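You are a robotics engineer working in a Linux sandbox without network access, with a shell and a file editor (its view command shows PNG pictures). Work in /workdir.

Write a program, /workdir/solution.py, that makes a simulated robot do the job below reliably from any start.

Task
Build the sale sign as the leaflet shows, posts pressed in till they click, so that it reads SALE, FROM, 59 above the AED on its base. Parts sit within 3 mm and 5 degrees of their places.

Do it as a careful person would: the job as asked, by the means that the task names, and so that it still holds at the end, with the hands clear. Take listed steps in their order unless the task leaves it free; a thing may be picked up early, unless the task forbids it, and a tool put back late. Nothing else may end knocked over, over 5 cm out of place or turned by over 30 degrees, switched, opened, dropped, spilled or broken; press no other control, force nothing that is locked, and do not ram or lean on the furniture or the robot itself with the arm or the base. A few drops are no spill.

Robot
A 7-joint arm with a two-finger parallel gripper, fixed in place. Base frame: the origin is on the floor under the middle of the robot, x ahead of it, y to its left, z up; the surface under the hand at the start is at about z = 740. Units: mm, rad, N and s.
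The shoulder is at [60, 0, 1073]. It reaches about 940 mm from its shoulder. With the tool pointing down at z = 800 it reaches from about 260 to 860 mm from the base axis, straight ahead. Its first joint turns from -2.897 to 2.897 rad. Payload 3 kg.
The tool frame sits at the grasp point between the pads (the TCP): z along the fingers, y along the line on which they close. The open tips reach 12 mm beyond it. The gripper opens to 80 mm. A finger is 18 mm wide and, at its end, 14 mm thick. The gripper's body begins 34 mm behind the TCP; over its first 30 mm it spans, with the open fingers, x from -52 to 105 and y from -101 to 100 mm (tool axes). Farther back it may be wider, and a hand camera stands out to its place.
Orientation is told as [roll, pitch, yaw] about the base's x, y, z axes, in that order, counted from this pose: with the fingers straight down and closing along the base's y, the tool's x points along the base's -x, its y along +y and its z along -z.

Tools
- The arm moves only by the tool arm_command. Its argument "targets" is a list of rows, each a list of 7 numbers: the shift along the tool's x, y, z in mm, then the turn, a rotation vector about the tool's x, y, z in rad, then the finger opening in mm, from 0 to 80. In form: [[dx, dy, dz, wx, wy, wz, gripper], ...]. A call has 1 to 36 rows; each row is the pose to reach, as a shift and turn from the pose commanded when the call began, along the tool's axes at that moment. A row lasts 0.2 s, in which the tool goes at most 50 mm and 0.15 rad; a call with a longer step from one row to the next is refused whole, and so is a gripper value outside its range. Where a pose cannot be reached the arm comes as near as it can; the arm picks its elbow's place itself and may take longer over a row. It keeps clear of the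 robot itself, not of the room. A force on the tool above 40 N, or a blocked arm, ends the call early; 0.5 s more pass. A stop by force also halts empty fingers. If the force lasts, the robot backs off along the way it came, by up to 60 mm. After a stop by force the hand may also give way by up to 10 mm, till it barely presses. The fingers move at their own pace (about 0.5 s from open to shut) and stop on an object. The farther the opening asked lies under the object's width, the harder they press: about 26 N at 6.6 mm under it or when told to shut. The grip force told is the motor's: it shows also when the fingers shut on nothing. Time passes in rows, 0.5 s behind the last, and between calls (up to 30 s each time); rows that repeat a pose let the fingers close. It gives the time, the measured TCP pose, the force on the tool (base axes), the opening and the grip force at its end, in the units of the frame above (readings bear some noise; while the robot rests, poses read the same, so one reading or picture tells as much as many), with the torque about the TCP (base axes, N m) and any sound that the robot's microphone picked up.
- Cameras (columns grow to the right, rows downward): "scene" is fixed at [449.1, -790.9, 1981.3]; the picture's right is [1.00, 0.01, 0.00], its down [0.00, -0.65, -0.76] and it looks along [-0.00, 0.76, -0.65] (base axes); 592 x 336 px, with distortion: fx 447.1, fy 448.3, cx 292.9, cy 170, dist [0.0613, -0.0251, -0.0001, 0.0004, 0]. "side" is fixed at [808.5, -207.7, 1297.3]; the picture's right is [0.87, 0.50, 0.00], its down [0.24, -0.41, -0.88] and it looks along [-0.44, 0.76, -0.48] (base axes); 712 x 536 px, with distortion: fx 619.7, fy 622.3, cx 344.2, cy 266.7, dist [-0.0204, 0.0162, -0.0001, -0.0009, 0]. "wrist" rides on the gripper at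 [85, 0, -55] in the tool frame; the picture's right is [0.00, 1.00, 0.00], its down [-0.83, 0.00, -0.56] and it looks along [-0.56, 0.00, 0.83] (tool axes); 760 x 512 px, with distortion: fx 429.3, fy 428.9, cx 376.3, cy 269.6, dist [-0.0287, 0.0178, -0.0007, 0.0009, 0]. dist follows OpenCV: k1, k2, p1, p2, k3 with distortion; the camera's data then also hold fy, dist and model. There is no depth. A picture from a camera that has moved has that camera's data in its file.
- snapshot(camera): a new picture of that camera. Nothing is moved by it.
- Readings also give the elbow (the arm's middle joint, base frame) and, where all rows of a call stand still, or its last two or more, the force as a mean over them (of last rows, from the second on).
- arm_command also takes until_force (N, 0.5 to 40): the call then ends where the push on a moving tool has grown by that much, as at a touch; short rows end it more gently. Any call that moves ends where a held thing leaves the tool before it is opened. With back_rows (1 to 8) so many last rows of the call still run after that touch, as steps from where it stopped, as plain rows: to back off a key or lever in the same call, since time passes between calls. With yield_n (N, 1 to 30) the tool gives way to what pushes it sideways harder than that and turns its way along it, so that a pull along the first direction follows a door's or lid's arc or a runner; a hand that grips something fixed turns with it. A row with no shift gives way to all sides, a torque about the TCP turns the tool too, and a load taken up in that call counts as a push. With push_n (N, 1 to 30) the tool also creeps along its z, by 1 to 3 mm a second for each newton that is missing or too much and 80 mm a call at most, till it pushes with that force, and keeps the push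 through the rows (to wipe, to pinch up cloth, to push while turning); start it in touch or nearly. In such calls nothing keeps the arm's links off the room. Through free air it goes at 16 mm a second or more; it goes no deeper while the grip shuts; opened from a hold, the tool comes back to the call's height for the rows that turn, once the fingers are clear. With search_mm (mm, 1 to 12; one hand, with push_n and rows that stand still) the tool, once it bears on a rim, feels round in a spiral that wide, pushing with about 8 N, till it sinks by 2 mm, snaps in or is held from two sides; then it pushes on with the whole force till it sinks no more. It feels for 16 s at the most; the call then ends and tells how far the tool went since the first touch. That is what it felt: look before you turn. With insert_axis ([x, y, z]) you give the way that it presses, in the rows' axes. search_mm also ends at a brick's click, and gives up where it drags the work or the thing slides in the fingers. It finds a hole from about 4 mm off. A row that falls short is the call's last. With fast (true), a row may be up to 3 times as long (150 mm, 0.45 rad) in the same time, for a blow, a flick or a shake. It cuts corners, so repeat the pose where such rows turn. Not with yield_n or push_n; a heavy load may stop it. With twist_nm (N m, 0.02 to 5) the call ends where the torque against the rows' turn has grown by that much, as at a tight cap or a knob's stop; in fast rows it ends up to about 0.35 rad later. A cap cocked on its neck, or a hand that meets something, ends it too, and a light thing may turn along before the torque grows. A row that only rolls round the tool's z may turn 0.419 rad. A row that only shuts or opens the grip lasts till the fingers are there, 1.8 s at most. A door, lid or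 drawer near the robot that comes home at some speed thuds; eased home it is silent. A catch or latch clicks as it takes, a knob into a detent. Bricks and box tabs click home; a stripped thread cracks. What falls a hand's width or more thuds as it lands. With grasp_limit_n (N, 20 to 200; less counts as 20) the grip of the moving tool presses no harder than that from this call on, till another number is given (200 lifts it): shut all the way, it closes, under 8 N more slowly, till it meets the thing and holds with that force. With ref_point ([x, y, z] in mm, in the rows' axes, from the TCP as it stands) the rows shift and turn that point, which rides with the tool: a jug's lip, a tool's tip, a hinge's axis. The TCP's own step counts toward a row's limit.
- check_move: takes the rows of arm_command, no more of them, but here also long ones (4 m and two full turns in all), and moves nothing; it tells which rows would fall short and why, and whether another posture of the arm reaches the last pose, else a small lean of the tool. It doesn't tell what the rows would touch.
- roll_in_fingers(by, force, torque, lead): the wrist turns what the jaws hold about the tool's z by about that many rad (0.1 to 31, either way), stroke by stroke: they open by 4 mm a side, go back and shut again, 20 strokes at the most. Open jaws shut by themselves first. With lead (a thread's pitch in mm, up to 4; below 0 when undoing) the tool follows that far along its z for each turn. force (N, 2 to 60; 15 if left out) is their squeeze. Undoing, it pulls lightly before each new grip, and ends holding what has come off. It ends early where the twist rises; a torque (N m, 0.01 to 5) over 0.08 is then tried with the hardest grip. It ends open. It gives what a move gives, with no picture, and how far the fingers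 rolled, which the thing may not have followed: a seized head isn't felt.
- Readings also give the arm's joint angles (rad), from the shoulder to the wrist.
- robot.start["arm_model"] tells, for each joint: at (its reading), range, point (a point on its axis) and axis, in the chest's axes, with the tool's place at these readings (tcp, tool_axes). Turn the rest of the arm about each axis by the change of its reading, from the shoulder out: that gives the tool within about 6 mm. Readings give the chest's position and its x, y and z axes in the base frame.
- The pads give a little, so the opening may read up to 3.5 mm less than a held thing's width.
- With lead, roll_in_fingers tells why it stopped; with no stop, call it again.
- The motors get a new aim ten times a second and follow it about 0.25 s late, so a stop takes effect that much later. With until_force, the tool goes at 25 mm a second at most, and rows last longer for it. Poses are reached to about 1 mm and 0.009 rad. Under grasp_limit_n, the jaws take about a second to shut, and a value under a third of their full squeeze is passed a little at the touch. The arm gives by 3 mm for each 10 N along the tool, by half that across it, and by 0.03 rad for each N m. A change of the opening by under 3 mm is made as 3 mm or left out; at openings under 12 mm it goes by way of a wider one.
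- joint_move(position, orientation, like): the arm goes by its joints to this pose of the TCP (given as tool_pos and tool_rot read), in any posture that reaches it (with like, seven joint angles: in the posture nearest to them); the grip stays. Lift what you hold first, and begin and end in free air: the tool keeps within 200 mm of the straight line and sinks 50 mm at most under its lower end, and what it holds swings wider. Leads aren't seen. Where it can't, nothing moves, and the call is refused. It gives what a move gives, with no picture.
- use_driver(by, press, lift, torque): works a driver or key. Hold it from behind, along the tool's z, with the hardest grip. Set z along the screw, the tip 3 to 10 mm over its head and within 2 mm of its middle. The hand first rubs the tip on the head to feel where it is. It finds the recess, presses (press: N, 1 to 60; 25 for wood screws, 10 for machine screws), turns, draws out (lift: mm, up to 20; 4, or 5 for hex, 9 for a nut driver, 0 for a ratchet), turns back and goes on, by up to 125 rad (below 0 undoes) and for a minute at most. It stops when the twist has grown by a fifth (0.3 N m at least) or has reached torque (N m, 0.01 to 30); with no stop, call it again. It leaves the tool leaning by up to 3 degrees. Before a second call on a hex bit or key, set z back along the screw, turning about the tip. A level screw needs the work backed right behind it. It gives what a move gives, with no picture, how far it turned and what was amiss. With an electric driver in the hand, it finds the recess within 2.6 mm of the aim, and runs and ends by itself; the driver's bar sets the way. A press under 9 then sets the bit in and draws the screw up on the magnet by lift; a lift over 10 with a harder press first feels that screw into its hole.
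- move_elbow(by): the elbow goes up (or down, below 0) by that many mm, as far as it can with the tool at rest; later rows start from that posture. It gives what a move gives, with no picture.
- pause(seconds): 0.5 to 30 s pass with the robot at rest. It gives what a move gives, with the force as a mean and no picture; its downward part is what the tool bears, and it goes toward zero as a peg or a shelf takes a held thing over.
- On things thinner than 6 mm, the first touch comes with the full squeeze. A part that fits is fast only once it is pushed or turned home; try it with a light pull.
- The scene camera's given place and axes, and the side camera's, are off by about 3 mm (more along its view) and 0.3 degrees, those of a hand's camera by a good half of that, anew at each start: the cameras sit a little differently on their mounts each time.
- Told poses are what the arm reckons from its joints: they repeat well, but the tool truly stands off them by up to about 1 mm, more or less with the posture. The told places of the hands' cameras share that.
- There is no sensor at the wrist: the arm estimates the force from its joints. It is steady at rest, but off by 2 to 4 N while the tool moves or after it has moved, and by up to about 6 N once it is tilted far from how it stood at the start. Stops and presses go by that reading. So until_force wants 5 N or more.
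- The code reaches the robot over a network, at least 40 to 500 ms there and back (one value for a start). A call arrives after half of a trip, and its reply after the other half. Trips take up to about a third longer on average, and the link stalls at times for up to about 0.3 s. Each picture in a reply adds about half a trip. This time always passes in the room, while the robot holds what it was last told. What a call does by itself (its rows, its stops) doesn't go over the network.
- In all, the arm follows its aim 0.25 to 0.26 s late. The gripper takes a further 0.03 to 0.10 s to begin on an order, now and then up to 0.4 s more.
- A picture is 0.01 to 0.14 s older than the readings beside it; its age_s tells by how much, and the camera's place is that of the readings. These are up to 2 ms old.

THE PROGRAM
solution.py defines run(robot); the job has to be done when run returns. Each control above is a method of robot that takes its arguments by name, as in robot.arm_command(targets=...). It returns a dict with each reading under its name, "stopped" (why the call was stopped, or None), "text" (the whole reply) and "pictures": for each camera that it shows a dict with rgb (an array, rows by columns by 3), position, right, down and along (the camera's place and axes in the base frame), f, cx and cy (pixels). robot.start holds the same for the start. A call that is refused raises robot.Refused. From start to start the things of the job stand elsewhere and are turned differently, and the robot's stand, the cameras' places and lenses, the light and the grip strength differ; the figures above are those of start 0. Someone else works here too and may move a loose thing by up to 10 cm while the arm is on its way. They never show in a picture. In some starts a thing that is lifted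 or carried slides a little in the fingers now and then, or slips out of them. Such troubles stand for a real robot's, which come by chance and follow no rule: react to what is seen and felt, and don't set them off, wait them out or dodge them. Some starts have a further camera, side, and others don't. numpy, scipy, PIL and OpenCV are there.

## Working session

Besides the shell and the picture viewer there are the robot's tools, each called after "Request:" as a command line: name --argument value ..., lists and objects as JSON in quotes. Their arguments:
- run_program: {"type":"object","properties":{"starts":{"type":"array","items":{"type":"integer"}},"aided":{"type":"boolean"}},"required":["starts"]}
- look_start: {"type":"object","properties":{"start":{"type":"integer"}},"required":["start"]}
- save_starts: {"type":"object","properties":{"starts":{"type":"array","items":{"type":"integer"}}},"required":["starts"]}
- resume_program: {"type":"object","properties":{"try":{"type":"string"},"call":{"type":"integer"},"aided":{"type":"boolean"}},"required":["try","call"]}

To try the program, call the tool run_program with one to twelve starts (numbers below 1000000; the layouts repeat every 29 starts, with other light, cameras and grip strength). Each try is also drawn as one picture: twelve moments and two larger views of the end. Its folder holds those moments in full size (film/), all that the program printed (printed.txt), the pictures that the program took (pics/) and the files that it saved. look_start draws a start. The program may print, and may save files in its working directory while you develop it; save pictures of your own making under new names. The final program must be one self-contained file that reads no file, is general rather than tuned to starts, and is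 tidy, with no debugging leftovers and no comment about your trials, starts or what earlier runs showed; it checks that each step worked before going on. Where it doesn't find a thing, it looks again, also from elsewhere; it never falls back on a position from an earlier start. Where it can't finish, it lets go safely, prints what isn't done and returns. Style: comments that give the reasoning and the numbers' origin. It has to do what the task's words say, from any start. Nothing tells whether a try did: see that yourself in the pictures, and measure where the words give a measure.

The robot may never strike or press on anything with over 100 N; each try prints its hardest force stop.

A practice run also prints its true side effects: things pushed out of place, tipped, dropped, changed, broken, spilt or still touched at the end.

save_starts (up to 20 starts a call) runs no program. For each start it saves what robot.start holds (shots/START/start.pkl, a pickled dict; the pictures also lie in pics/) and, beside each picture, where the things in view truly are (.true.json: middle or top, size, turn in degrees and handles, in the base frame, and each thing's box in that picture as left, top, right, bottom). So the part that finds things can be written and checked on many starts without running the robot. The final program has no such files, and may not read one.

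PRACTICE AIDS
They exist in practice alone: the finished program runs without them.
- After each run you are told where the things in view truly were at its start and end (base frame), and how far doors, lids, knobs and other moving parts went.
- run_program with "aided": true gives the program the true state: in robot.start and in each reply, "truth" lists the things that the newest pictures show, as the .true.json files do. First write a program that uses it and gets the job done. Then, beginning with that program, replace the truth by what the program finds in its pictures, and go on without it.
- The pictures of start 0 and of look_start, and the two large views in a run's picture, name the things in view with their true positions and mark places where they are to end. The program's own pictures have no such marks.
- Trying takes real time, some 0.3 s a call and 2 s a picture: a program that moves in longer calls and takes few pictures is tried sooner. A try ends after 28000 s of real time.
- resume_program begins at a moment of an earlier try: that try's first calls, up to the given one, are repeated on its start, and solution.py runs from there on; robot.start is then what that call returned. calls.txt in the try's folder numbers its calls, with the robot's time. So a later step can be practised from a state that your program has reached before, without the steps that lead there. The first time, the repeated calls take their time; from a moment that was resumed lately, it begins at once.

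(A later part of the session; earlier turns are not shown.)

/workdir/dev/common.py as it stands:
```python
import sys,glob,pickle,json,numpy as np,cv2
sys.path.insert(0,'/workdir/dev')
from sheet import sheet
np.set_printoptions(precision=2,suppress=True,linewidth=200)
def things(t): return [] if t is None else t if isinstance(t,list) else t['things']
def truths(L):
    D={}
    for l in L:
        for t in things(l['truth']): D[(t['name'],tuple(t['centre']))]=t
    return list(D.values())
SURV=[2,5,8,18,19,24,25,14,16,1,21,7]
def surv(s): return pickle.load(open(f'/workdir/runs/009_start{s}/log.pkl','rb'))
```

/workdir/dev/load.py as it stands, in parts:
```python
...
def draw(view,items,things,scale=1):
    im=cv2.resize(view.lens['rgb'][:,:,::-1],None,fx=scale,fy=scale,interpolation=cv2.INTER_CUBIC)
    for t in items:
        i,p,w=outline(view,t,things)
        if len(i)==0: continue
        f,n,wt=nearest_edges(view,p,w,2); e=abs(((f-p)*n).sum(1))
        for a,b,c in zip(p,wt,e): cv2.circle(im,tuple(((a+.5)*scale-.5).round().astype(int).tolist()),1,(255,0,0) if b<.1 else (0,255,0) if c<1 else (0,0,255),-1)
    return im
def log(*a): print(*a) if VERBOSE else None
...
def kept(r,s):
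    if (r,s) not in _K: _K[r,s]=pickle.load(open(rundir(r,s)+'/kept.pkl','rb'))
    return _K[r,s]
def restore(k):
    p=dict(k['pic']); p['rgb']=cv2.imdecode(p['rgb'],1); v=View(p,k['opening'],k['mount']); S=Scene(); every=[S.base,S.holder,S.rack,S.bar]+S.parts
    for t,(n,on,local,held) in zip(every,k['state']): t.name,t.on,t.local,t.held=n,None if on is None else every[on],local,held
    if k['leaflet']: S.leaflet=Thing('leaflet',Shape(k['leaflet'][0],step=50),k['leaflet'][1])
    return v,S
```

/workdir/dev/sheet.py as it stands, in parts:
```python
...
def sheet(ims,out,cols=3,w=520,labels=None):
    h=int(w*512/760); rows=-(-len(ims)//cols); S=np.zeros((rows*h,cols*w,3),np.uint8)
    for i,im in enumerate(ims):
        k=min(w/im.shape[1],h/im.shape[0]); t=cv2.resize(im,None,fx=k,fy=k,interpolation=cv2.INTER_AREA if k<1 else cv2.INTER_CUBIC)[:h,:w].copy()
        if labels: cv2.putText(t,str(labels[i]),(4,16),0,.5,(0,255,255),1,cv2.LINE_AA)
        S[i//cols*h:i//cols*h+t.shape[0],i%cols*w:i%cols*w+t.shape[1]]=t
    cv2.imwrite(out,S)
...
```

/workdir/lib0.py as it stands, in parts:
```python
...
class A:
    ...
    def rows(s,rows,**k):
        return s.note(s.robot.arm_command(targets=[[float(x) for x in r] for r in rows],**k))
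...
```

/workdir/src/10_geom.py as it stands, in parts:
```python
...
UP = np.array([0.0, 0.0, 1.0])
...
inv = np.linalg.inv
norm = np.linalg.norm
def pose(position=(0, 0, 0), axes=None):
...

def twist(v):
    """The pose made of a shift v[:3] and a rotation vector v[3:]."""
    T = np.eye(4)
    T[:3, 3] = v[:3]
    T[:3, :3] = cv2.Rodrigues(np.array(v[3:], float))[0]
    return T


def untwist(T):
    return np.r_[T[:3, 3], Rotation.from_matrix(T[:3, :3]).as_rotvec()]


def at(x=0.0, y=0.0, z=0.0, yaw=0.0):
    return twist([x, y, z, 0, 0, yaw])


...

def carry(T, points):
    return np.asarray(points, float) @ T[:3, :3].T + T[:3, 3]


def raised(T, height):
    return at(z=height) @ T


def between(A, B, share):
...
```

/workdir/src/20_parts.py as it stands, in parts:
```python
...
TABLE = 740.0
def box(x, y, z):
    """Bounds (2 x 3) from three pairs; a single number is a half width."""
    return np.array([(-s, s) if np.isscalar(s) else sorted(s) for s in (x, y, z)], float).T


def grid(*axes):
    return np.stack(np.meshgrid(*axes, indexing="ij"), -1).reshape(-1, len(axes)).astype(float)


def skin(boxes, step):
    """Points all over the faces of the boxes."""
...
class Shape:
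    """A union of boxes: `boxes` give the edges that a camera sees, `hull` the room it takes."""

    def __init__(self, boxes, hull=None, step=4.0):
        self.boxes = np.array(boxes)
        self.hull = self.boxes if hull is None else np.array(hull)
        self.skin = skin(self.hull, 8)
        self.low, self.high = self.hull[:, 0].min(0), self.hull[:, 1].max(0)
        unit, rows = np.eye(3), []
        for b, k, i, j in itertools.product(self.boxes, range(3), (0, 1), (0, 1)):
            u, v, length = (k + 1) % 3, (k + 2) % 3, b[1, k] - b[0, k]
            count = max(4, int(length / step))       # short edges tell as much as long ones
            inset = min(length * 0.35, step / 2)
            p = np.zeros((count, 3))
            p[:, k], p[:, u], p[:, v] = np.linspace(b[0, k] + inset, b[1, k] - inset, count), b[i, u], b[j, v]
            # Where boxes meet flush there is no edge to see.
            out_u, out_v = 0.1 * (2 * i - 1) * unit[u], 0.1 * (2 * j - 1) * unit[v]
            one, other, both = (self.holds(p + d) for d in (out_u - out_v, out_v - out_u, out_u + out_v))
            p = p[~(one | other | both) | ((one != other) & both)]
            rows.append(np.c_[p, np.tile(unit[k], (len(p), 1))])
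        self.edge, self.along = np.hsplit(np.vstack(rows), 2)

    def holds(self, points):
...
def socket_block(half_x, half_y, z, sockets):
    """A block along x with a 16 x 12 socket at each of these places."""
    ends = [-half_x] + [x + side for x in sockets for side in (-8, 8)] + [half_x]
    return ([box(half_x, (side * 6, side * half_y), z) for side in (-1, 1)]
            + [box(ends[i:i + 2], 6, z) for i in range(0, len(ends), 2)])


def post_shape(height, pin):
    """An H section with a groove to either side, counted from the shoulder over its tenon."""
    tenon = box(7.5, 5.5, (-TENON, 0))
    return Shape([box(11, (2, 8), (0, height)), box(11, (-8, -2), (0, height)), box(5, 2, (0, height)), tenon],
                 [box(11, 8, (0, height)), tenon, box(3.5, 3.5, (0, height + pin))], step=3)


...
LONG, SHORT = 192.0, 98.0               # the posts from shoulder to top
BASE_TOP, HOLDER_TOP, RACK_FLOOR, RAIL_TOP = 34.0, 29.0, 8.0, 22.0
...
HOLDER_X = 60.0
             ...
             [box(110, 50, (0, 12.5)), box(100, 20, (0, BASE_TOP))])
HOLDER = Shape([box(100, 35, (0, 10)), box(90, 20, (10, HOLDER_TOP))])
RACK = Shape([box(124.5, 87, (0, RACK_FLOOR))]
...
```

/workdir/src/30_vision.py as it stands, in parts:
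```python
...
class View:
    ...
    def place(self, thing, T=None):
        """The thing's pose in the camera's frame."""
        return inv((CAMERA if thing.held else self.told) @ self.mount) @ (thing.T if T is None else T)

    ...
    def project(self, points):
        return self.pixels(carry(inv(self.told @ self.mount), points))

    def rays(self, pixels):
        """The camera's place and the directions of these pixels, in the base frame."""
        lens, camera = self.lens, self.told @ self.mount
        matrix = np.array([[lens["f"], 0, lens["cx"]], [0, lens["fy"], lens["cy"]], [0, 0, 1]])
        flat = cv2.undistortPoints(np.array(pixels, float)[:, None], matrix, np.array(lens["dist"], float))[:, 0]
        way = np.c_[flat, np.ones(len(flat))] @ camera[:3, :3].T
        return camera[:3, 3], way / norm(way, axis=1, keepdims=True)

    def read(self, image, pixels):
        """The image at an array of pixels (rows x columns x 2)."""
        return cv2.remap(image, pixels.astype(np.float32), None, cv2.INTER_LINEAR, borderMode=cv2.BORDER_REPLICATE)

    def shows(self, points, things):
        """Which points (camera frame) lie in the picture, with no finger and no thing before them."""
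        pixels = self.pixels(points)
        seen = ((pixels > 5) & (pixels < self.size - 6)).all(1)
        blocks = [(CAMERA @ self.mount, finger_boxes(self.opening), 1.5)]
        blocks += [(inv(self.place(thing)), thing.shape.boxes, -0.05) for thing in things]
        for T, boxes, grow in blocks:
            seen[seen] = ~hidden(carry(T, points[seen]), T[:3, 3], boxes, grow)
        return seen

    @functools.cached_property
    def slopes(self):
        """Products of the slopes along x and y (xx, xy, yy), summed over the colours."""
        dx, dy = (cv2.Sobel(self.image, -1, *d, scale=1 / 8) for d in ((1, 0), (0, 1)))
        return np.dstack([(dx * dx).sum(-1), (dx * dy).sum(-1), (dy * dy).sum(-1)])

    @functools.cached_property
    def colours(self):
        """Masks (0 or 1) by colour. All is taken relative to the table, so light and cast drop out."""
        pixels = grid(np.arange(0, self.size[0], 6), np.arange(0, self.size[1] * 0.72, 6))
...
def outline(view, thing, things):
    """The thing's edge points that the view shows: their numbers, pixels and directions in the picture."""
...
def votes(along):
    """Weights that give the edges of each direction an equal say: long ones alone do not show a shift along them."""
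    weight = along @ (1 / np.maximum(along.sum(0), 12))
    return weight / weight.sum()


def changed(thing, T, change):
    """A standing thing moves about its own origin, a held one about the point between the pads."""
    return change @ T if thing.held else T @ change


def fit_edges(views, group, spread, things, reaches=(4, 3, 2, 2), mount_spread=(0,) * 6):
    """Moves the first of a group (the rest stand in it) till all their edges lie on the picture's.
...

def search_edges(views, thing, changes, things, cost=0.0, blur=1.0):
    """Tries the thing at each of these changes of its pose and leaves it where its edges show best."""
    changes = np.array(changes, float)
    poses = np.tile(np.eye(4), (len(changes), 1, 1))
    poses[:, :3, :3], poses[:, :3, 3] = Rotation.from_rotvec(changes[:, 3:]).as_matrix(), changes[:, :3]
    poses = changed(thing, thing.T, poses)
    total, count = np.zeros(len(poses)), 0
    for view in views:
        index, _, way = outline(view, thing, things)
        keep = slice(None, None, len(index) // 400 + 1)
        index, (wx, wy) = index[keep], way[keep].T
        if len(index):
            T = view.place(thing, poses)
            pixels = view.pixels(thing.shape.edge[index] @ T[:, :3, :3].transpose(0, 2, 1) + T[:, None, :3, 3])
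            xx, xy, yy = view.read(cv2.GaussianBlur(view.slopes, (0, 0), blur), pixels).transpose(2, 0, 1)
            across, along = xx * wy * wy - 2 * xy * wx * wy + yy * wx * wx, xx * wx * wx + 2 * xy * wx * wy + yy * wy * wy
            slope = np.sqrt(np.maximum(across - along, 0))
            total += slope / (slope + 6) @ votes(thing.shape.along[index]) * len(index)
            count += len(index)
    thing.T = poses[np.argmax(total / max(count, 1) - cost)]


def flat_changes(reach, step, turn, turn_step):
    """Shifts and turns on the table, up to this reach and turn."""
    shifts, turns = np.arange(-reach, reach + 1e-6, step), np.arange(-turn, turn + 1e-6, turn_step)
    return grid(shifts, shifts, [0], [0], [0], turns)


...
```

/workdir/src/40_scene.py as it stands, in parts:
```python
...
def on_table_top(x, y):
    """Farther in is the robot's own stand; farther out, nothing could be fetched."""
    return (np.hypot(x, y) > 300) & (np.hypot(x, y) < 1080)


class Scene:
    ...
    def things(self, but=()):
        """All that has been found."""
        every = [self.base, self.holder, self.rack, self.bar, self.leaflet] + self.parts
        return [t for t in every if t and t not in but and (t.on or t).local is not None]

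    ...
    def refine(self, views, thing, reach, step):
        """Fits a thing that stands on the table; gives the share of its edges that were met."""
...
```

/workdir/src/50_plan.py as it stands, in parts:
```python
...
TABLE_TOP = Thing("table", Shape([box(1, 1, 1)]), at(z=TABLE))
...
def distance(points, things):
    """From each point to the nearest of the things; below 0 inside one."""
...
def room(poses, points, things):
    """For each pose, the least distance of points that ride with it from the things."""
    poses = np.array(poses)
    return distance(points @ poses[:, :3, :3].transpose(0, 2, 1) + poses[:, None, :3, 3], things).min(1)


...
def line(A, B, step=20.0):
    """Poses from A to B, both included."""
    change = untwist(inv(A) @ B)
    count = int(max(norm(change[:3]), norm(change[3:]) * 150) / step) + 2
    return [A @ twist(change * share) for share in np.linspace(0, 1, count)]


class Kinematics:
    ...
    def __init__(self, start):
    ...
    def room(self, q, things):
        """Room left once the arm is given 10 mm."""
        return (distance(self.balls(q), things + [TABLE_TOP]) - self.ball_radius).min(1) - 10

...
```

View /workdir/v/sheet.png

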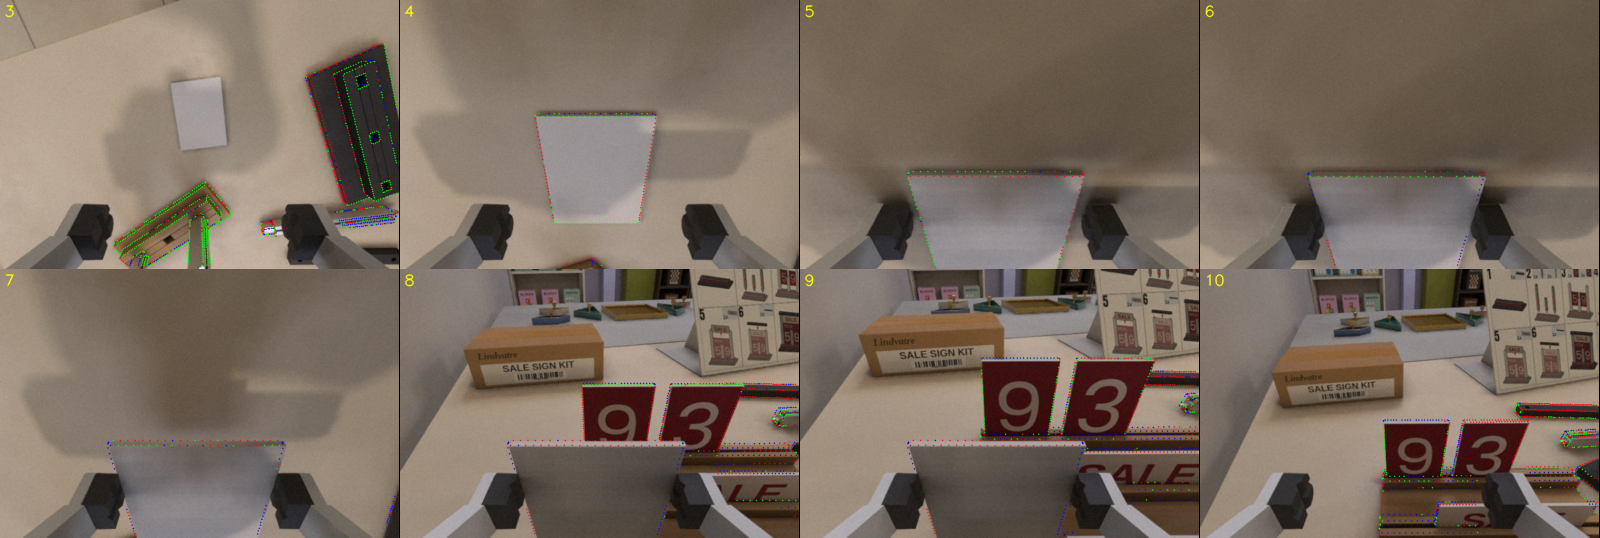

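```bash
cd /workdir && python - <<'E'
s=open('src/20_parts.py').read()
s=s.replace('''            rows.append(np.c_[p, np.tile(unit[k], (len(p), 1))])
        self.edge, self.along = np.hsplit(np.vstack(rows), 2)
''','''            rows.append(np.c_[p, np.tile(np.r_[unit[k], 10 * out_u, 10 * out_v], (len(p), 1))])
        self.edge, self.along, *self.faces = np.hsplit(np.vstack(rows), 4)     # faces: the two that meet there
''')
s=s.replace('''    def __init__(self, boxes, hull=None, step=4.0):
        self.boxes = np.array(boxes)
        self.hull = self.boxes if hull is None else np.array(hull)
''','''    def __init__(self, boxes, hull=None, step=4.0):
        self.boxes = np.array(boxes)
        self.hull = self.boxes if hull is None else np.array(hull)
        self.middle, self.size = self.hull[0].mean(0), self.hull[0, 1] - self.hull[0, 0]     # of its main body
''')
open('src/20_parts.py','w').write(s)

s=open('src/30_vision.py').read()
old=s[s.index("    @functools.cached_property\n    def slopes"):s.index("    @functools.cached_property\n    def colours")]
new='''    @functools.lru_cache(maxsize=24)
    def slopes(self, blur):
        """Products of the slopes along x and y (xx, xy, yy), summed over the colours."""
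        dx, dy = (cv2.Sobel(self.image, -1, *d, scale=1 / 8) for d in ((1, 0), (0, 1)))
        products = np.dstack([(dx * dx).sum(-1), (dx * dy).sum(-1), (dy * dy).sum(-1)])
        return np.pad(cv2.GaussianBlur(products, (0, 0), blur)[1:-1, 1:-1], ((1, 1), (1, 1), (0, 0)))

    def edginess(self, pixels, way, blur):
        """From 0 to 1: how clearly an edge runs this way through each pixel."""
        wx, wy = way[..., 0], way[..., 1]
        xx, xy, yy = self.read(self.slopes(blur), pixels).transpose(2, 0, 1)
        slope = np.sqrt(np.maximum((xx - yy) * (wy * wy - wx * wx) - 4 * xy * wx * wy, 0))     # across, less along
        return slope / (slope + 6)

'''
s=s.replace(old,new)
s=s.replace('''        return cv2.remap(image, pixels.astype(np.float32), None, cv2.INTER_LINEAR, borderMode=cv2.BORDER_REPLICATE)''',
'''        return np.concatenate([cv2.remap(image, part, None, cv2.INTER_LINEAR, borderMode=cv2.BORDER_REPLICATE)
                               for part in np.array_split(pixels.astype(np.float32), len(pixels) // 30000 + 1)])''')
old=s[s.index("def search_edges"):s.index("def flat_changes")]
new='''def search_edges(views, thing, changes, things, cost=0.0, blur=1.0):
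    """Tries the thing at each of these changes of its pose and leaves it where its edges show best."""
    poses = changed(thing, thing.T, twist(changes))
    total, count = np.zeros(len(poses)), 0
    for view in views:
        index, _, way = outline(view, thing, things)
        keep = slice(None, None, len(index) // 400 + 1)
        index, way = index[keep], way[keep]
        if len(index):
            pixels = view.pixels(carry(view.place(thing, poses), thing.shape.edge[index]))
            total += view.edginess(pixels, way, blur) @ votes(thing.shape.along[index]) * len(index)
            count += len(index)
    thing.T = poses[np.argmax(total / max(count, 1) - cost)]


'''
s=s.replace(old,new)
open('src/30_vision.py','w').write(s)

s=open('src/10_geom.py').read()
old=s[s.index("def twist(v)"):s.index("def untwist")]
s=s.replace(old,'''def twist(v):
    """The pose made of a shift v[:3] and a rotation vector v[3:]; or one pose for each row of v."""
    v = np.array(v, float)
    T = np.zeros(v.shape[:-1] + (4, 4))
    T[..., :3, :3] = cv2.Rodrigues(v[3:])[0] if v.ndim == 1 else Rotation.from_rotvec(v[:, 3:]).as_matrix()
    T[..., :3, 3], T[..., 3, 3] = v[..., :3], 1
    return T


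''')
s=s.replace('''def carry(T, points):
    return np.asarray(points, float) @ T[:3, :3].T + T[:3, 3]
''','''def carry(T, points):
    """The points as one pose moves them, or as each of a stack of poses does."""
    return np.asarray(points, float) @ T[..., :3, :3].swapaxes(-1, -2) + (T[:3, 3] if T.ndim == 2 else T[:, None, :3, 3])


def unit(v):
    return v / (norm(v, axis=-1, keepdims=True) + 1e-9)
''')
open('src/10_geom.py','w').write(s)
s=open('src/20_parts.py').read()
s=s.replace("unit, rows = np.eye(3), []","axes, rows = np.eye(3), []").replace("unit[u]","axes[u]").replace("unit[v]","axes[v]").replace("unit[k]","axes[k]")
open('src/20_parts.py','w').write(s)
s=open('src/50_plan.py').read()
s=s.replace('''    poses = np.array(poses)
    return distance(points @ poses[:, :3, :3].transpose(0, 2, 1) + poses[:, None, :3, 3], things).min(1)''','''    return distance(carry(np.array(poses), points), things).min(1)''')
open('src/50_plan.py','w').write(s)
E
cat > src/35_lost.py <<'E'
# ----------------------------------------------------------------------------
# Finding a part that has fallen and may lie any way
# ----------------------------------------------------------------------------

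def strange_strokes(view, things):
    """Straight edges in the picture that no known thing accounts for: their two ends in pixels."""
    image = view.image
    channels = (255 * np.sqrt(image.mean(-1) / 255), 128 + 2 * (image[..., 0] - image[..., 2]))   # light, and hue
    found = [cv2.createLineSegmentDetector().detect(np.clip(c, 0, 255).astype(np.uint8))[0] for c in channels]
    ends = np.vstack([np.zeros((0, 1, 4))] + [f for f in found if f is not None]).reshape(-1, 2, 2)
    ends = ends[norm(ends[:, 1] - ends[:, 0], axis=1) > 18]
    if not len(ends):
        return ends
    known = np.zeros(image.shape[:2], np.float32)
    for thing in things:
        _, pixels, way = outline(view, thing, things)
        cv2.polylines(known, np.stack([pixels - 3 * way, pixels + 3 * way], 1).round().astype(np.int32), False, 1, 4)
    points = np.linspace(ends[:, 0], ends[:, 1], 9, axis=1)
    eye, way = view.rays(points[:, 4])
    foot = eye + way * (TABLE - eye[2]) / np.minimum(way[:, 2:], -0.01)
    open_table = view.shows(carry(inv(view.told @ view.mount), foot), [t for t in things if t.name == "leaflet"])
    ends = ends[open_table & (view.read(known, points).mean(1) < 0.7)]
    return ends[np.argsort(-norm(ends[:, 1] - ends[:, 0], axis=1))[:40]]


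def strange_lines(views, things):
    """Those edges in space, the clearest first: both ends slide along their rays till the other views agree."""
    heights = np.r_[np.arange(0, 60, 2.0), np.arange(60, 270, 4.0)]
    heights = TABLE + grid(heights, heights)
    lines = []
    for view in views:
        for stroke in strange_strokes(view, things):
            eye, way = view.rays(stroke)
            ends = eye + way * ((heights - eye[2]) / np.minimum(way[:, 2], -0.01))[..., None]
            length = norm(ends[:, 1] - ends[:, 0], axis=1)
            fits = (length < LONG + 15) & on_table_top(*ends.mean(1)[:, :2].T)
            if not fits.any():
                continue
            ends, length, agree = ends[fits], length[fits], []
            for other in views:
                if other is not view:
                    pixels = other.project(np.linspace(ends[:, 0], ends[:, 1], 8, axis=1).reshape(-1, 3)).reshape(-1, 8, 2)
                    agree.append(other.edginess(pixels, unit(pixels[:, -1:] - pixels[:, :1]), 0.8).mean(1))
            score = np.sort(agree, axis=0)[-3:].mean(0) - 0.0003 * (ends[..., 2].mean(1) - TABLE)
            best = score.argmax()
            lines.append((score[best] * np.sqrt(length[best]), ends[best]))
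    return [ends for _, ends in sorted(lines, key=lambda line: -line[0])]


def poses_along(line, shape):
    """All poses in which one of the shape's long edges runs along this line, and it stays above the table."""
    way, length, poses = unit(line[1] - line[0]), norm(line[1] - line[0]), []
    level = unit(np.cross(UP + (0.01, 0, 0), way))
    frame = pose(line.mean(0), np.array([way, level, np.cross(way, level)]).T)
    for k in np.nonzero(shape.size > max(length - 12, 30))[0]:
        axes = np.roll(np.eye(3), -k, axis=0)
        half, spare = axes @ shape.size / 2, max(shape.size[k] - length, 0) / 2 + 3
        rolls = np.arange(0, 2 * np.pi, np.pi / 2 / int(half[1:].max() / 2))
        moves = frame @ twist(grid(np.arange(-spare, spare, 2.5), [0], [0], rolls, [0], [0]))
        for side in (1, -1) if half[1:].min() > 2 else (1,):
            poses.append(moves @ at(0, half[1], side * half[2]) @ pose(axes=axes) @ at(*-shape.middle))
    poses = np.concatenate(poses or [np.zeros((0, 4, 4))])
    return poses[carry(poses, grid(*shape.hull[0].T))[..., 2].min(1) > TABLE - 6]


def rough_match(views, shape, poses):
    """How well the shape's main body shows at each pose, with no regard to what may stand before it."""
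    body = Shape(shape.hull[:1], step=shape.size.max() / 10)
    weight, scores = np.sqrt(votes(body.along)), []
    for view in views:
        T = inv(view.told @ view.mount) @ poses
        points = carry(T, body.edge)
        pixels = view.pixels(points)
        way = unit(view.pixels(carry(T, body.edge + body.along)) - pixels)
        one, other = ((points * (carry(T, face) - T[:, None, :3, 3])).sum(-1) < 0 for face in body.faces)
        scores.append((view.edginess(pixels, way, 1.2) * (one | other)) @ weight / ((one | other) @ weight + 1e-9))
    return np.sort(scores, axis=0)[-3:].mean(0)


def half_turns(shape):
    """The four poses that leave the shape's main body where it is."""
    turns = twist(np.c_[np.zeros((4, 3)), np.pi * np.eye(4)[:, 1:]])
    return at(*shape.middle) @ turns @ at(*-shape.middle)


E
cat > dev/t_lost.py <<'E'
from load import *
CASES=[(13,14,(14,15,16),0),(13,10,(-4,-3,-2),2),(13,13,(-4,-3,-2),0),(16,14,(12,13),'5')]
ims=[]
for r,s,idx,p in CASES:
    K=kept(r,s); views=[restore(K[i])[0] for i in idx]; S=restore(K[idx[-1]])[1]
    part=S.posts[p] if not isinstance(p,str) else next(c for c in S.numbers if c.name==p)
    part.on=None; part.local=None; part.held=False
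    t=time.time(); L=strange_lines(views,S.things()); print(r,s,len(L),time.time()-t)
    out=[]
    for l in L[:14]:
        P=poses_along(l,part.shape)
        if len(P):
            sc=rough_match(views,part.shape,P); out.append((sc.max(),P[sc.argmax()])); print('  ',l.ravel().round(),len(P),sc.max().round(2),carry(out[-1][1],part.shape.middle))
    print(time.time()-t,[(t['centre'],t['tilt']) for t in K[idx[0]]['truth'] if t['tilt']>20])
    part.local=max(out,key=lambda o:o[0])[1]
    for v in views[:2]:
        im=draw(v,[part],S.things())
        for e in strange_strokes(v,S.things(but=[part])).astype(int): cv2.line(im,tuple(e[0].tolist()),tuple(e[1].tolist()),(0,255,255),1)
        ims.append(im)
sheet(ims,'/workdir/v/sheet.png',3,600,list(range(len(ims))))
E
cd dev && python t_lost.py
```

```text
13 14 88 0.8590216636657715
   [485. 611. 740. 594. 450. 766.] 42 0.47 [528.6  527.54 760.61]
   [594. 449. 756. 487. 589. 768.] 272 0.5 [536.17 501.96 761.38]
   [601. 454. 740. 483. 612. 740.] 42 0.45 [535.26 524.03 748.08]
   [484. 584. 764. 589. 444. 758.] 340 0.57 [549.77 514.38 752.65]
   [587. 449. 774. 481. 605. 748.] 66 0.49 [525.3  517.33 765.76]
   [485. 594. 770. 598. 450. 760.] 214 0.49 [529.61 516.12 761.04]
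   [512. 575. 740. 596. 461. 740.] 322 0.47 [549.21 511.57 751.06]
   [602. 432. 752. 476. 591. 768.] 84 0.5 [529.59 505.84 768.21]
   [489. 603. 766. 602. 456. 756.] 157 0.47 [536.63 522.96 769.1 ]
   [474. 593. 770. 596. 431. 764.] 120 0.5 [544.75 517.65 758.87]
   [488. 573. 804. 592. 442. 794.] 520 0.45 [529.46 513.44 786.75]
   [591. 442. 794. 511. 546. 798.] 1080 0.48 [542.11 498.92 783.39]
   [734. 283. 772. 734. 283. 932.] 640 0.33 [725.81 294.22 833.02]
1.148207664489746 [([541.0, 523.0, 751.0], 90)]
13 10 120 1.392094373703003
   [401. 337. 770. 487. 455. 780.] 840 0.42 [437.72 400.8  764.03]
   [380. 299. 746. 494. 455. 762.] 54 0.36 [434.16 380.27 767.09]
   [380. 300. 748. 494. 455. 762.] 66 0.36 [434.21 380.54 768.08]
   [491. 454. 778. 404. 334. 766.] 800 0.44 [434.86 399.78 771.89]
   [382. 299. 754. 495. 461. 750.] 75 0.37 [435.07 381.81 764.98]
   [727. 471. 742. 591. 571. 742.] 192 0.37 [653.5  530.47 754.91]
   [494. 473. 778. 410. 361. 770.] 960 0.48 [442.81 391.93 761.46]
   [689. 323. 758. 559. 425. 770.] 439 0.49 [632.96 384.37 763.83]
   [492. 472. 778. 428. 386. 772.] 1480 0.49 [443.44 392.67 761.73]
   [712. 310. 740. 554. 433. 754.] 42 0.53 [638.71 381.09 755.05]
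   [485. 456. 794. 381. 313. 778.] 320 0.43 [444.16 386.38 775.64]
   [486. 456. 792. 380. 312. 778.] 320 0.43 [445.04 387.35 774.69]
   [482. 460. 780. 429. 387. 772.] 1720 0.47 [438.17 398.96 759.69]
   [483. 461. 780. 439. 399. 774.] 1960 0.48 [438.48 399.57 760.36]
1.926328182220459 [([434.0, 384.0, 760.0], 94)]
13 13 120 1.2952182292938232
   [801. 574. 742. 652. 696. 742.] 48 0.41 [731.8  636.41 754.91]
   [633. 475. 792. 547. 405. 790.] 1400 0.54 [611.87 447.1  780.33]
   [558. 392. 788. 652. 468. 792.] 1240 0.55 [612.84 446.64 779.6 ]
   [563. 398. 766. 666. 481. 766.] 1080 0.55 [602.43 430.34 752.4 ]
   [638. 480. 796. 548. 404. 790.] 1280 0.53 [611.69 447.55 782.84]
   [632. 476. 794. 552. 405. 776.] 1440 0.56 [586.46 435.5  797.53]
   [674. 488. 794. 557. 389. 786.] 720 0.54 [623.84 459.8  783.13]
   [554. 410. 790. 624. 468. 792.] 1720 0.54 [611.02 447.04 780.43]
   [660. 480. 784. 565. 396. 768.] 1112 0.55 [593.34 431.33 784.77]
   [448. 632. 788. 423. 573. 892.] 951 0.48 [436.65 585.1  844.42]
   [448. 296. 812. 368. 409. 796.] 960 0.4 [416.91 358.8  795.88]
   [545. 404. 788. 619. 464. 792.] 1680 0.53 [611.81 447.8  780.27]
   [465. 273. 744. 389. 375. 750.] 475 0.45 [417.16 356.13 756.41]
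2.024916887283325 [([621.0, 454.0, 780.0], 90)]
16 14 80 0.6618378162384033
   [529. 471. 758. 613. 517. 742.] 144 0.59 [554.39 525.02 748.38]
   [499. 534. 758. 575. 573. 748.] 340 0.57 [555.03 523.61 751.07]
   [499. 534. 758. 575. 575. 744.] 291 0.59 [554.87 524.31 752.42]
0.7756698131561279 [([556.0, 525.0, 749.0], 99), ([581.0, 255.0, 767.0], 80)]
```

View /workdir/v/sheet.png

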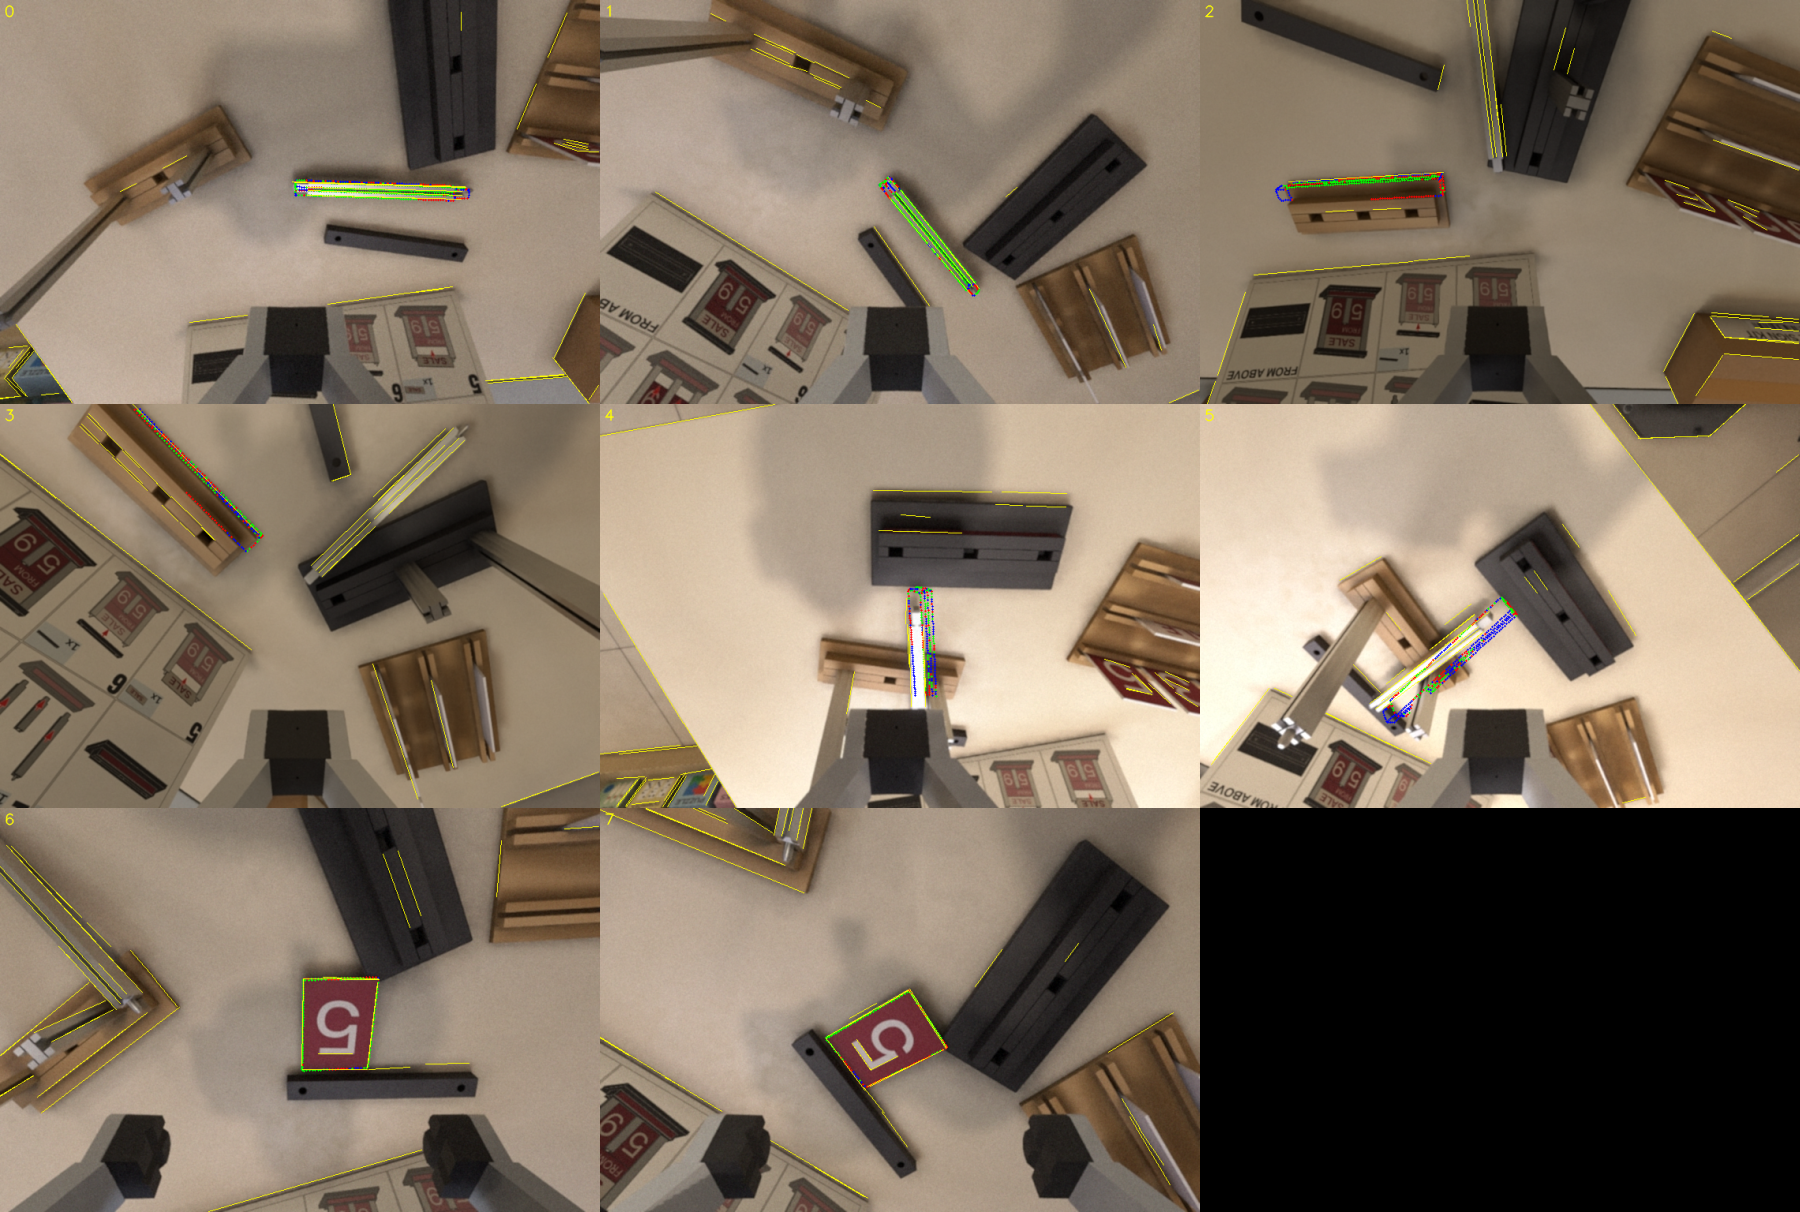

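```bash
cd /workdir && python - <<'E'
s=open('src/30_vision.py').read()
s=s.replace('''    poses = changed(thing, thing.T, twist(changes))
''','''    poses = changed(thing, thing.T, twist(changes) if np.ndim(changes) == 2 else changes)
''')
open('src/30_vision.py','w').write(s)
s=open('src/20_parts.py').read()
s=s.replace('''    return Shape([box(11, (2, 8), (0, height)), box(11, (-8, -2), (0, height)), box(5, 2, (0, height)), tenon],
                 [box(11, 8, (0, height)), tenon, box(3.5, 3.5, (0, height + pin))], step=3)''',
'''    pins = [box(3, 3, (height, height + pin - 2))] if pin else []      # round, and pointed: a box of about its look
    return Shape([box(11, (2, 8), (0, height)), box(11, (-8, -2), (0, height)), box(5, 2, (0, height)), tenon] + pins,
                 [box(11, 8, (0, height)), tenon, box(3.5, 3.5, (0, height + pin))], step=3)''')
s=s.replace('''HOLDER = Shape([box(100, 35, (0, 10)), box(90, 20, (10, HOLDER_TOP))])''',
'''HOLDER = Shape([box(100, 35, (0, 10))] + socket_block(90, 20, (10, HOLDER_TOP), (-HOLDER_X, 0, HOLDER_X)),
               [box(100, 35, (0, 10)), box(90, 20, (10, HOLDER_TOP))])''')
open('src/20_parts.py','w').write(s)
s=open('src/35_lost.py').read()
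s=s.replace('''        rolls = np.arange(0, 2 * np.pi, np.pi / 2 / int(half[1:].max() / 2))
''','''        stick = half[1:].min() > 2         # a stick comes to rest on a face; a card may lean any way
        rolls = np.arange(0, 2 * np.pi, np.pi / 2 / (1 if stick else int(half[1:].max() / 2)))
''').replace("if half[1:].min() > 2 else (1,)","if stick else (1,)")
s+='''def hone(views, part, things):
    """From a rough pose to a close one: across as a whole, then each end by itself, then lengthwise."""
    shape = part.shape
    k = shape.size.argmax()
    axes, half = np.roll(np.eye(3), -k, axis=0), shape.size[k] / 2
    middle = at(*shape.middle) @ inv(pose(axes=axes))      # a frame with its x along the part
    for reach, blur in ((14, 1.2), (5, 0.8)):
        steps = np.linspace(-reach, reach, 21)
        swings = grid([0], [0], [0], [0], steps / half / 2, steps / half / 2)
        for changes, end in ((grid([0], steps, steps, [0], [0], [0]), 0), (swings, half), (swings, -half),
                             (grid(np.arange(-2 * reach, 2 * reach + 0.1, 0.5), [0], [0], [0], [0], [0]), 0)):
            pivot = middle @ at(end)
            search_edges(views, part, pivot @ twist(changes) @ inv(pivot), things, blur=blur)
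    turn = np.roll((0.02 if shape.size.min() > 4 else 0.05, 0.02, 0.02), k)
    return fit_edges(views, [part], (2, 2, 2, *turn), things, (3, 2, 2))


def sunk(poses, shape, things):
    """How deep the shape would be in other things, at each pose."""
    return -room(poses, shape.skin[::len(shape.skin) // 100 + 1], things + [TABLE_TOP])


def find_fallen(views, part, others, guesses=()):
    """Sets the part to the pose that the views bear out best, and gives the share of its edges met there."""
    shape, rough = part.shape, []
    for line in strange_lines(views, others)[:24]:
        poses = poses_along(line, shape)
        if len(poses):
            score = rough_match(views, shape, poses)
            best = np.argsort(-score)[:150]
            score = score[best] - 0.03 * np.maximum(sunk(poses[best], shape, others) - 3, 0)
            rough.append((score.max(), poses[best[score.argmax()]]))
    starts = list(guesses)
    for _, T in sorted(rough, key=lambda r: -r[0]):
        if len(starts) < 5 and all(norm(carry(T, shape.middle) - carry(other, shape.middle)) > 8 for other in starts):
            starts.append(T)
    # A post's ends differ, and so do its sides, but a rough match does not tell.
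    turns = [at(yaw=yaw) @ turn for yaw in (0, np.pi / 2) for turn in half_turns(shape)[:2]] if len(shape.boxes) > 1 else [np.eye(4)]
    found = [(0.0, None)]
    for T, turn in itertools.product(starts, turns):
        part.local = T @ turn
        share, count = hone(views, part, others + [part])
        found.append((share * min(count / 150, 1) - 0.05 * max(sunk([part.T], shape, others)[0] - 2, 0), part.T))
        log("  cand", share, count, found[-1][0], carry(part.T, shape.middle), part.T[2, :3])  #DBG
    share, part.local = max(found, key=lambda f: f[0])
    return share


'''
open('src/35_lost.py','w').write(s)
E
cat > dev/t_lost.py <<'E'
import load
from load import *
load.VERBOSE=True
CASES=[(13,14,(14,15,16),0),(13,10,(-4,-3,-2),2),(13,13,(-4,-3,-2),0),(16,14,(12,13),'5')]
ims=[]
for r,s,idx,p in CASES:
    K=kept(r,s); views=[restore(K[i])[0] for i in idx]; S=restore(K[idx[-1]])[1]
    part=S.posts[p] if not isinstance(p,str) else next(c for c in S.numbers if c.name==p)
    part.on=None; part.local=None; part.held=False
    for th in (S.base,S.holder,S.rack,S.bar): S.refine(views,th,8,2)
    t=time.time(); sh=find_fallen(views,part,S.things()); print(r,s,sh,carry(part.T,(part.shape.low+part.shape.high)/2),time.time()-t,[(t['centre'],t['tilt']) for t in K[idx[0]]['truth'] if t['tilt']>20])
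    for v in views[:2]:
        c=v.project(carry(part.T,part.shape.middle)[None])[0].astype(int)*2; im=np.pad(draw(v,[part],S.things(),2),((300,300),(300,300),(0,0)))
        ims.append(im[c[1]:c[1]+600,c[0]:c[0]+600])
sheet(ims,'/workdir/v/sheet.png',4,420,list(range(len(ims))))
E
cd dev && python t_lost.py 2>&1 | awk '{gsub(/0\.[0-9][0-9][0-9][0-9]+/,"&"); print}' | sed -E 's/([0-9]\.[0-9]{2})[0-9]+/\1/g'
```

```text
  cand 0.30 1066 0.30 [580.84 578.13 778.04] [ 0.   -0.99 -0.12]
  cand 0.36 1092 0.36 [576.05 576.6  786.03] [0.06 1.   0.04]
  cand 0.28 1216 0.28 [582.12 577.79 777.71] [-0.99 -0.01 -0.13]
  cand 0.32 1231 0.32 [575.2  575.8  783.65] [-1.   -0.02  0.04]
  cand 0.69 1438 0.69 [538.51 524.65 751.72] [-1.   -0.02 -0.  ]
  cand 0.41 1435 -0.03 [548.39 511.65 748.02] [-1.   -0.01 -0.08]
  cand 0.49 1212 0.49 [540.55 526.45 763.57] [-0.23  0.97  0.08]
  cand 0.37 1269 0.16 [555.33 517.52 743.66] [ 0.01 -1.   -0.02]
  cand 0.39 1431 0.06 [548.98 511.32 748.8 ] [ 1.    0.   -0.07]
  cand 0.34 1417 0.02 [542.04 506.34 754.33] [ 0.99 -0.04  0.13]
  cand 0.36 1228 0.22 [554.56 515.89 751.1 ] [ 0.01 -1.   -0.09]
  cand 0.42 1213 0.42 [540.44 526.39 763.95] [-0.22  0.97  0.14]
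  cand 0.36 460 -0.89 [592.61 600.26 737.51] [ 0.01 -0.99  0.17]
  cand 0.39 787 0.09 [588.9 595.5 748.9] [-0.01  1.   -0.09]
  cand 0.19 819 -0.14 [582.9  613.37 759.91] [-0.98  0.01  0.19]
  cand 0.26 537 -1.02 [590.43 599.57 743.3 ] [-0.98 -0.03 -0.21]
  cand 0.55 1240 0.55 [542.58 527.74 754.93] [ 0.21 -0.98  0.  ]
  cand 0.35 1228 -0.53 [554.29 518.47 741.  ] [ 0.13  0.98 -0.12]
  cand 0.72 1439 0.72 [538.73 524.87 751.02] [-1.   -0.02  0.01]
  cand 0.64 1465 0.64 [538.64 524.72 751.42] [-1.    0.02 -0.  ]
13 14 0.72 [540.22 522.86 751.01] 6.60 [([541.0, 523.0, 751.0], 90)]
  cand 0.37 1287 0.34 [444.07 393.04 767.58] [-1.    0.02  0.07]
  cand 0.40 1300 0.40 [444.09 392.78 761.43] [-1.   -0.02  0.07]
  cand 0.33 1101 0.33 [446.19 391.05 772.89] [0.02 1.   0.08]
  cand 0.28 1092 0.28 [445.85 390.19 767.55] [ 0.01 -1.    0.01]
  cand 0.40 1020 0.26 [640.73 384.36 747.6 ] [ 0.01 -1.   -0.03]
  cand 0.47 963 0.32 [639.1 384.1 745.7] [-0.05  1.   -0.01]
  cand 0.48 238 -0.55 [658.83 392.73 742.85] [-0.99  0.01  0.15]
  cand 0.41 551 -0.29 [651.87 395.3  751.29] [-0.98 -0.   -0.17]
  cand 0.46 1139 0.32 [641.79 380.93 758.1 ] [ 0.05 -0.99  0.11]
  cand 0.38 1125 0.28 [639.18 376.81 765.06] [-0.04  0.98 -0.18]
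  cand 0.39 1148 0.04 [650.43 391.57 762.59] [-0.99  0.03  0.16]
  cand 0.38 1317 0.04 [641.53 401.74 779.68] [-0.99 -0.02 -0.13]
  cand 0.62 1278 0.62 [434.68 379.95 760.56] [-1.    0.02 -0.08]
  cand 0.56 1270 0.56 [434.79 380.08 760.55] [-1.   -0.02  0.08]
  cand 0.33 1095 0.33 [444.24 387.72 768.82] [-0.01  1.   -0.07]
  cand 0.24 1087 0.24 [444.23 388.34 775.8 ] [ 0.02 -1.   -0.01]
  cand 0.30 834 0.09 [436.22 388.15 746.9 ] [ 0.01  1.   -0.04]
  cand 0.32 912 0.32 [435.73 400.64 768.31] [-0.   -1.    0.05]
  cand 0.37 1188 0.16 [445.28 393.47 750.58] [ 1.    0.02 -0.06]
  cand 0.60 1278 0.60 [434.68 379.92 760.56] [ 1.   -0.02 -0.07]
13 10 0.62 [436.16 381.96 760.75] 8.18 [([434.0, 384.0, 760.0], 94)]
  cand 0.49 1073 0.13 [598.23 431.55 769.98] [ 0.96  0.03 -0.3 ]
  cand 0.50 1159 0.31 [596.63 432.04 774.55] [ 0.97 -0.03  0.24]
  cand 0.37 938 0.20 [594.02 433.81 779.09] [ 0.   -0.98 -0.22]
  cand 0.31 899 0.17 [593.22 433.52 780.97] [0.   0.98 0.17]
  cand 0.61 1116 0.61 [624.91 457.2  780.39] [-1.   -0.    0.01]
  cand 0.47 1127 0.47 [623.86 458.72 785.73] [-1.   -0.01 -0.07]
  cand 0.46 903 0.46 [625.74 458.73 780.93] [-0.01  1.    0.01]
  cand 0.38 916 0.38 [625.98 460.37 781.01] [ 0.01 -1.   -0.07]
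  cand 0.40 1226 0.40 [594.22 432.66 780.65] [ 0.98  0.02 -0.2 ]
  cand 0.55 1127 0.42 [597.2  432.   773.13] [ 0.97 -0.03  0.25]
  cand 0.34 921 0.34 [593.16 429.82 791.75] [-0.01 -0.97 -0.26]
  cand 0.39 931 0.39 [593.93 428.81 790.17] [-0.01  0.97  0.25]
  cand 0.47 1128 0.13 [620.23 409.6  755.55] [-0.04 -0.99  0.16]
  cand 0.39 1109 -0.29 [619.05 410.26 754.79] [ 0.01  0.97 -0.24]
  cand 0.44 1199 -0.30 [619.82 409.87 751.97] [-0.98  0.01  0.19]
  cand 0.37 926 -1.33 [626.63 409.12 741.21] [-0.96  0.02 -0.28]
  cand 0.31 502 0.31 [590.97 530.03 898.24] [ 0.03  0.75 -0.66]
  cand 0.32 556 0.32 [590.1  518.49 893.28] [-0.04 -0.8   0.6 ]
  cand 0.34 390 0.34 [595.04 500.63 906.96] [ 0.73 -0.05 -0.68]
  cand 0.35 793 0.35 [597.98 533.34 884.48] [ 0.79 -0.05  0.62]
13 13 0.61 [622.97 455.62 780.38] 7.59 [([621.0, 454.0, 780.0], 90)]
  cand 0.88 360 0.88 [554.61 525.19 748.6 ] [ 0.04 -0.99 -0.13]
  cand 0.86 360 0.86 [554.55 525.01 749.3 ] [0.05 0.99 0.13]
  cand 0.60 360 0.60 [554.82 523.37 764.57] [ 0.25 -0.97  0.04]
  cand 0.51 229 0.51 [635.29 559.42 856.58] [ 0.72 -0.66  0.23]
  cand 0.35 361 0.21 [586.31 546.33 775.73] [ 0.9   0.4  -0.19]
16 14 0.88 [554.61 525.19 748.6 ] 1.95 [([556.0, 525.0, 749.0], 99), ([581.0, 255.0, 767.0], 80)]
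```

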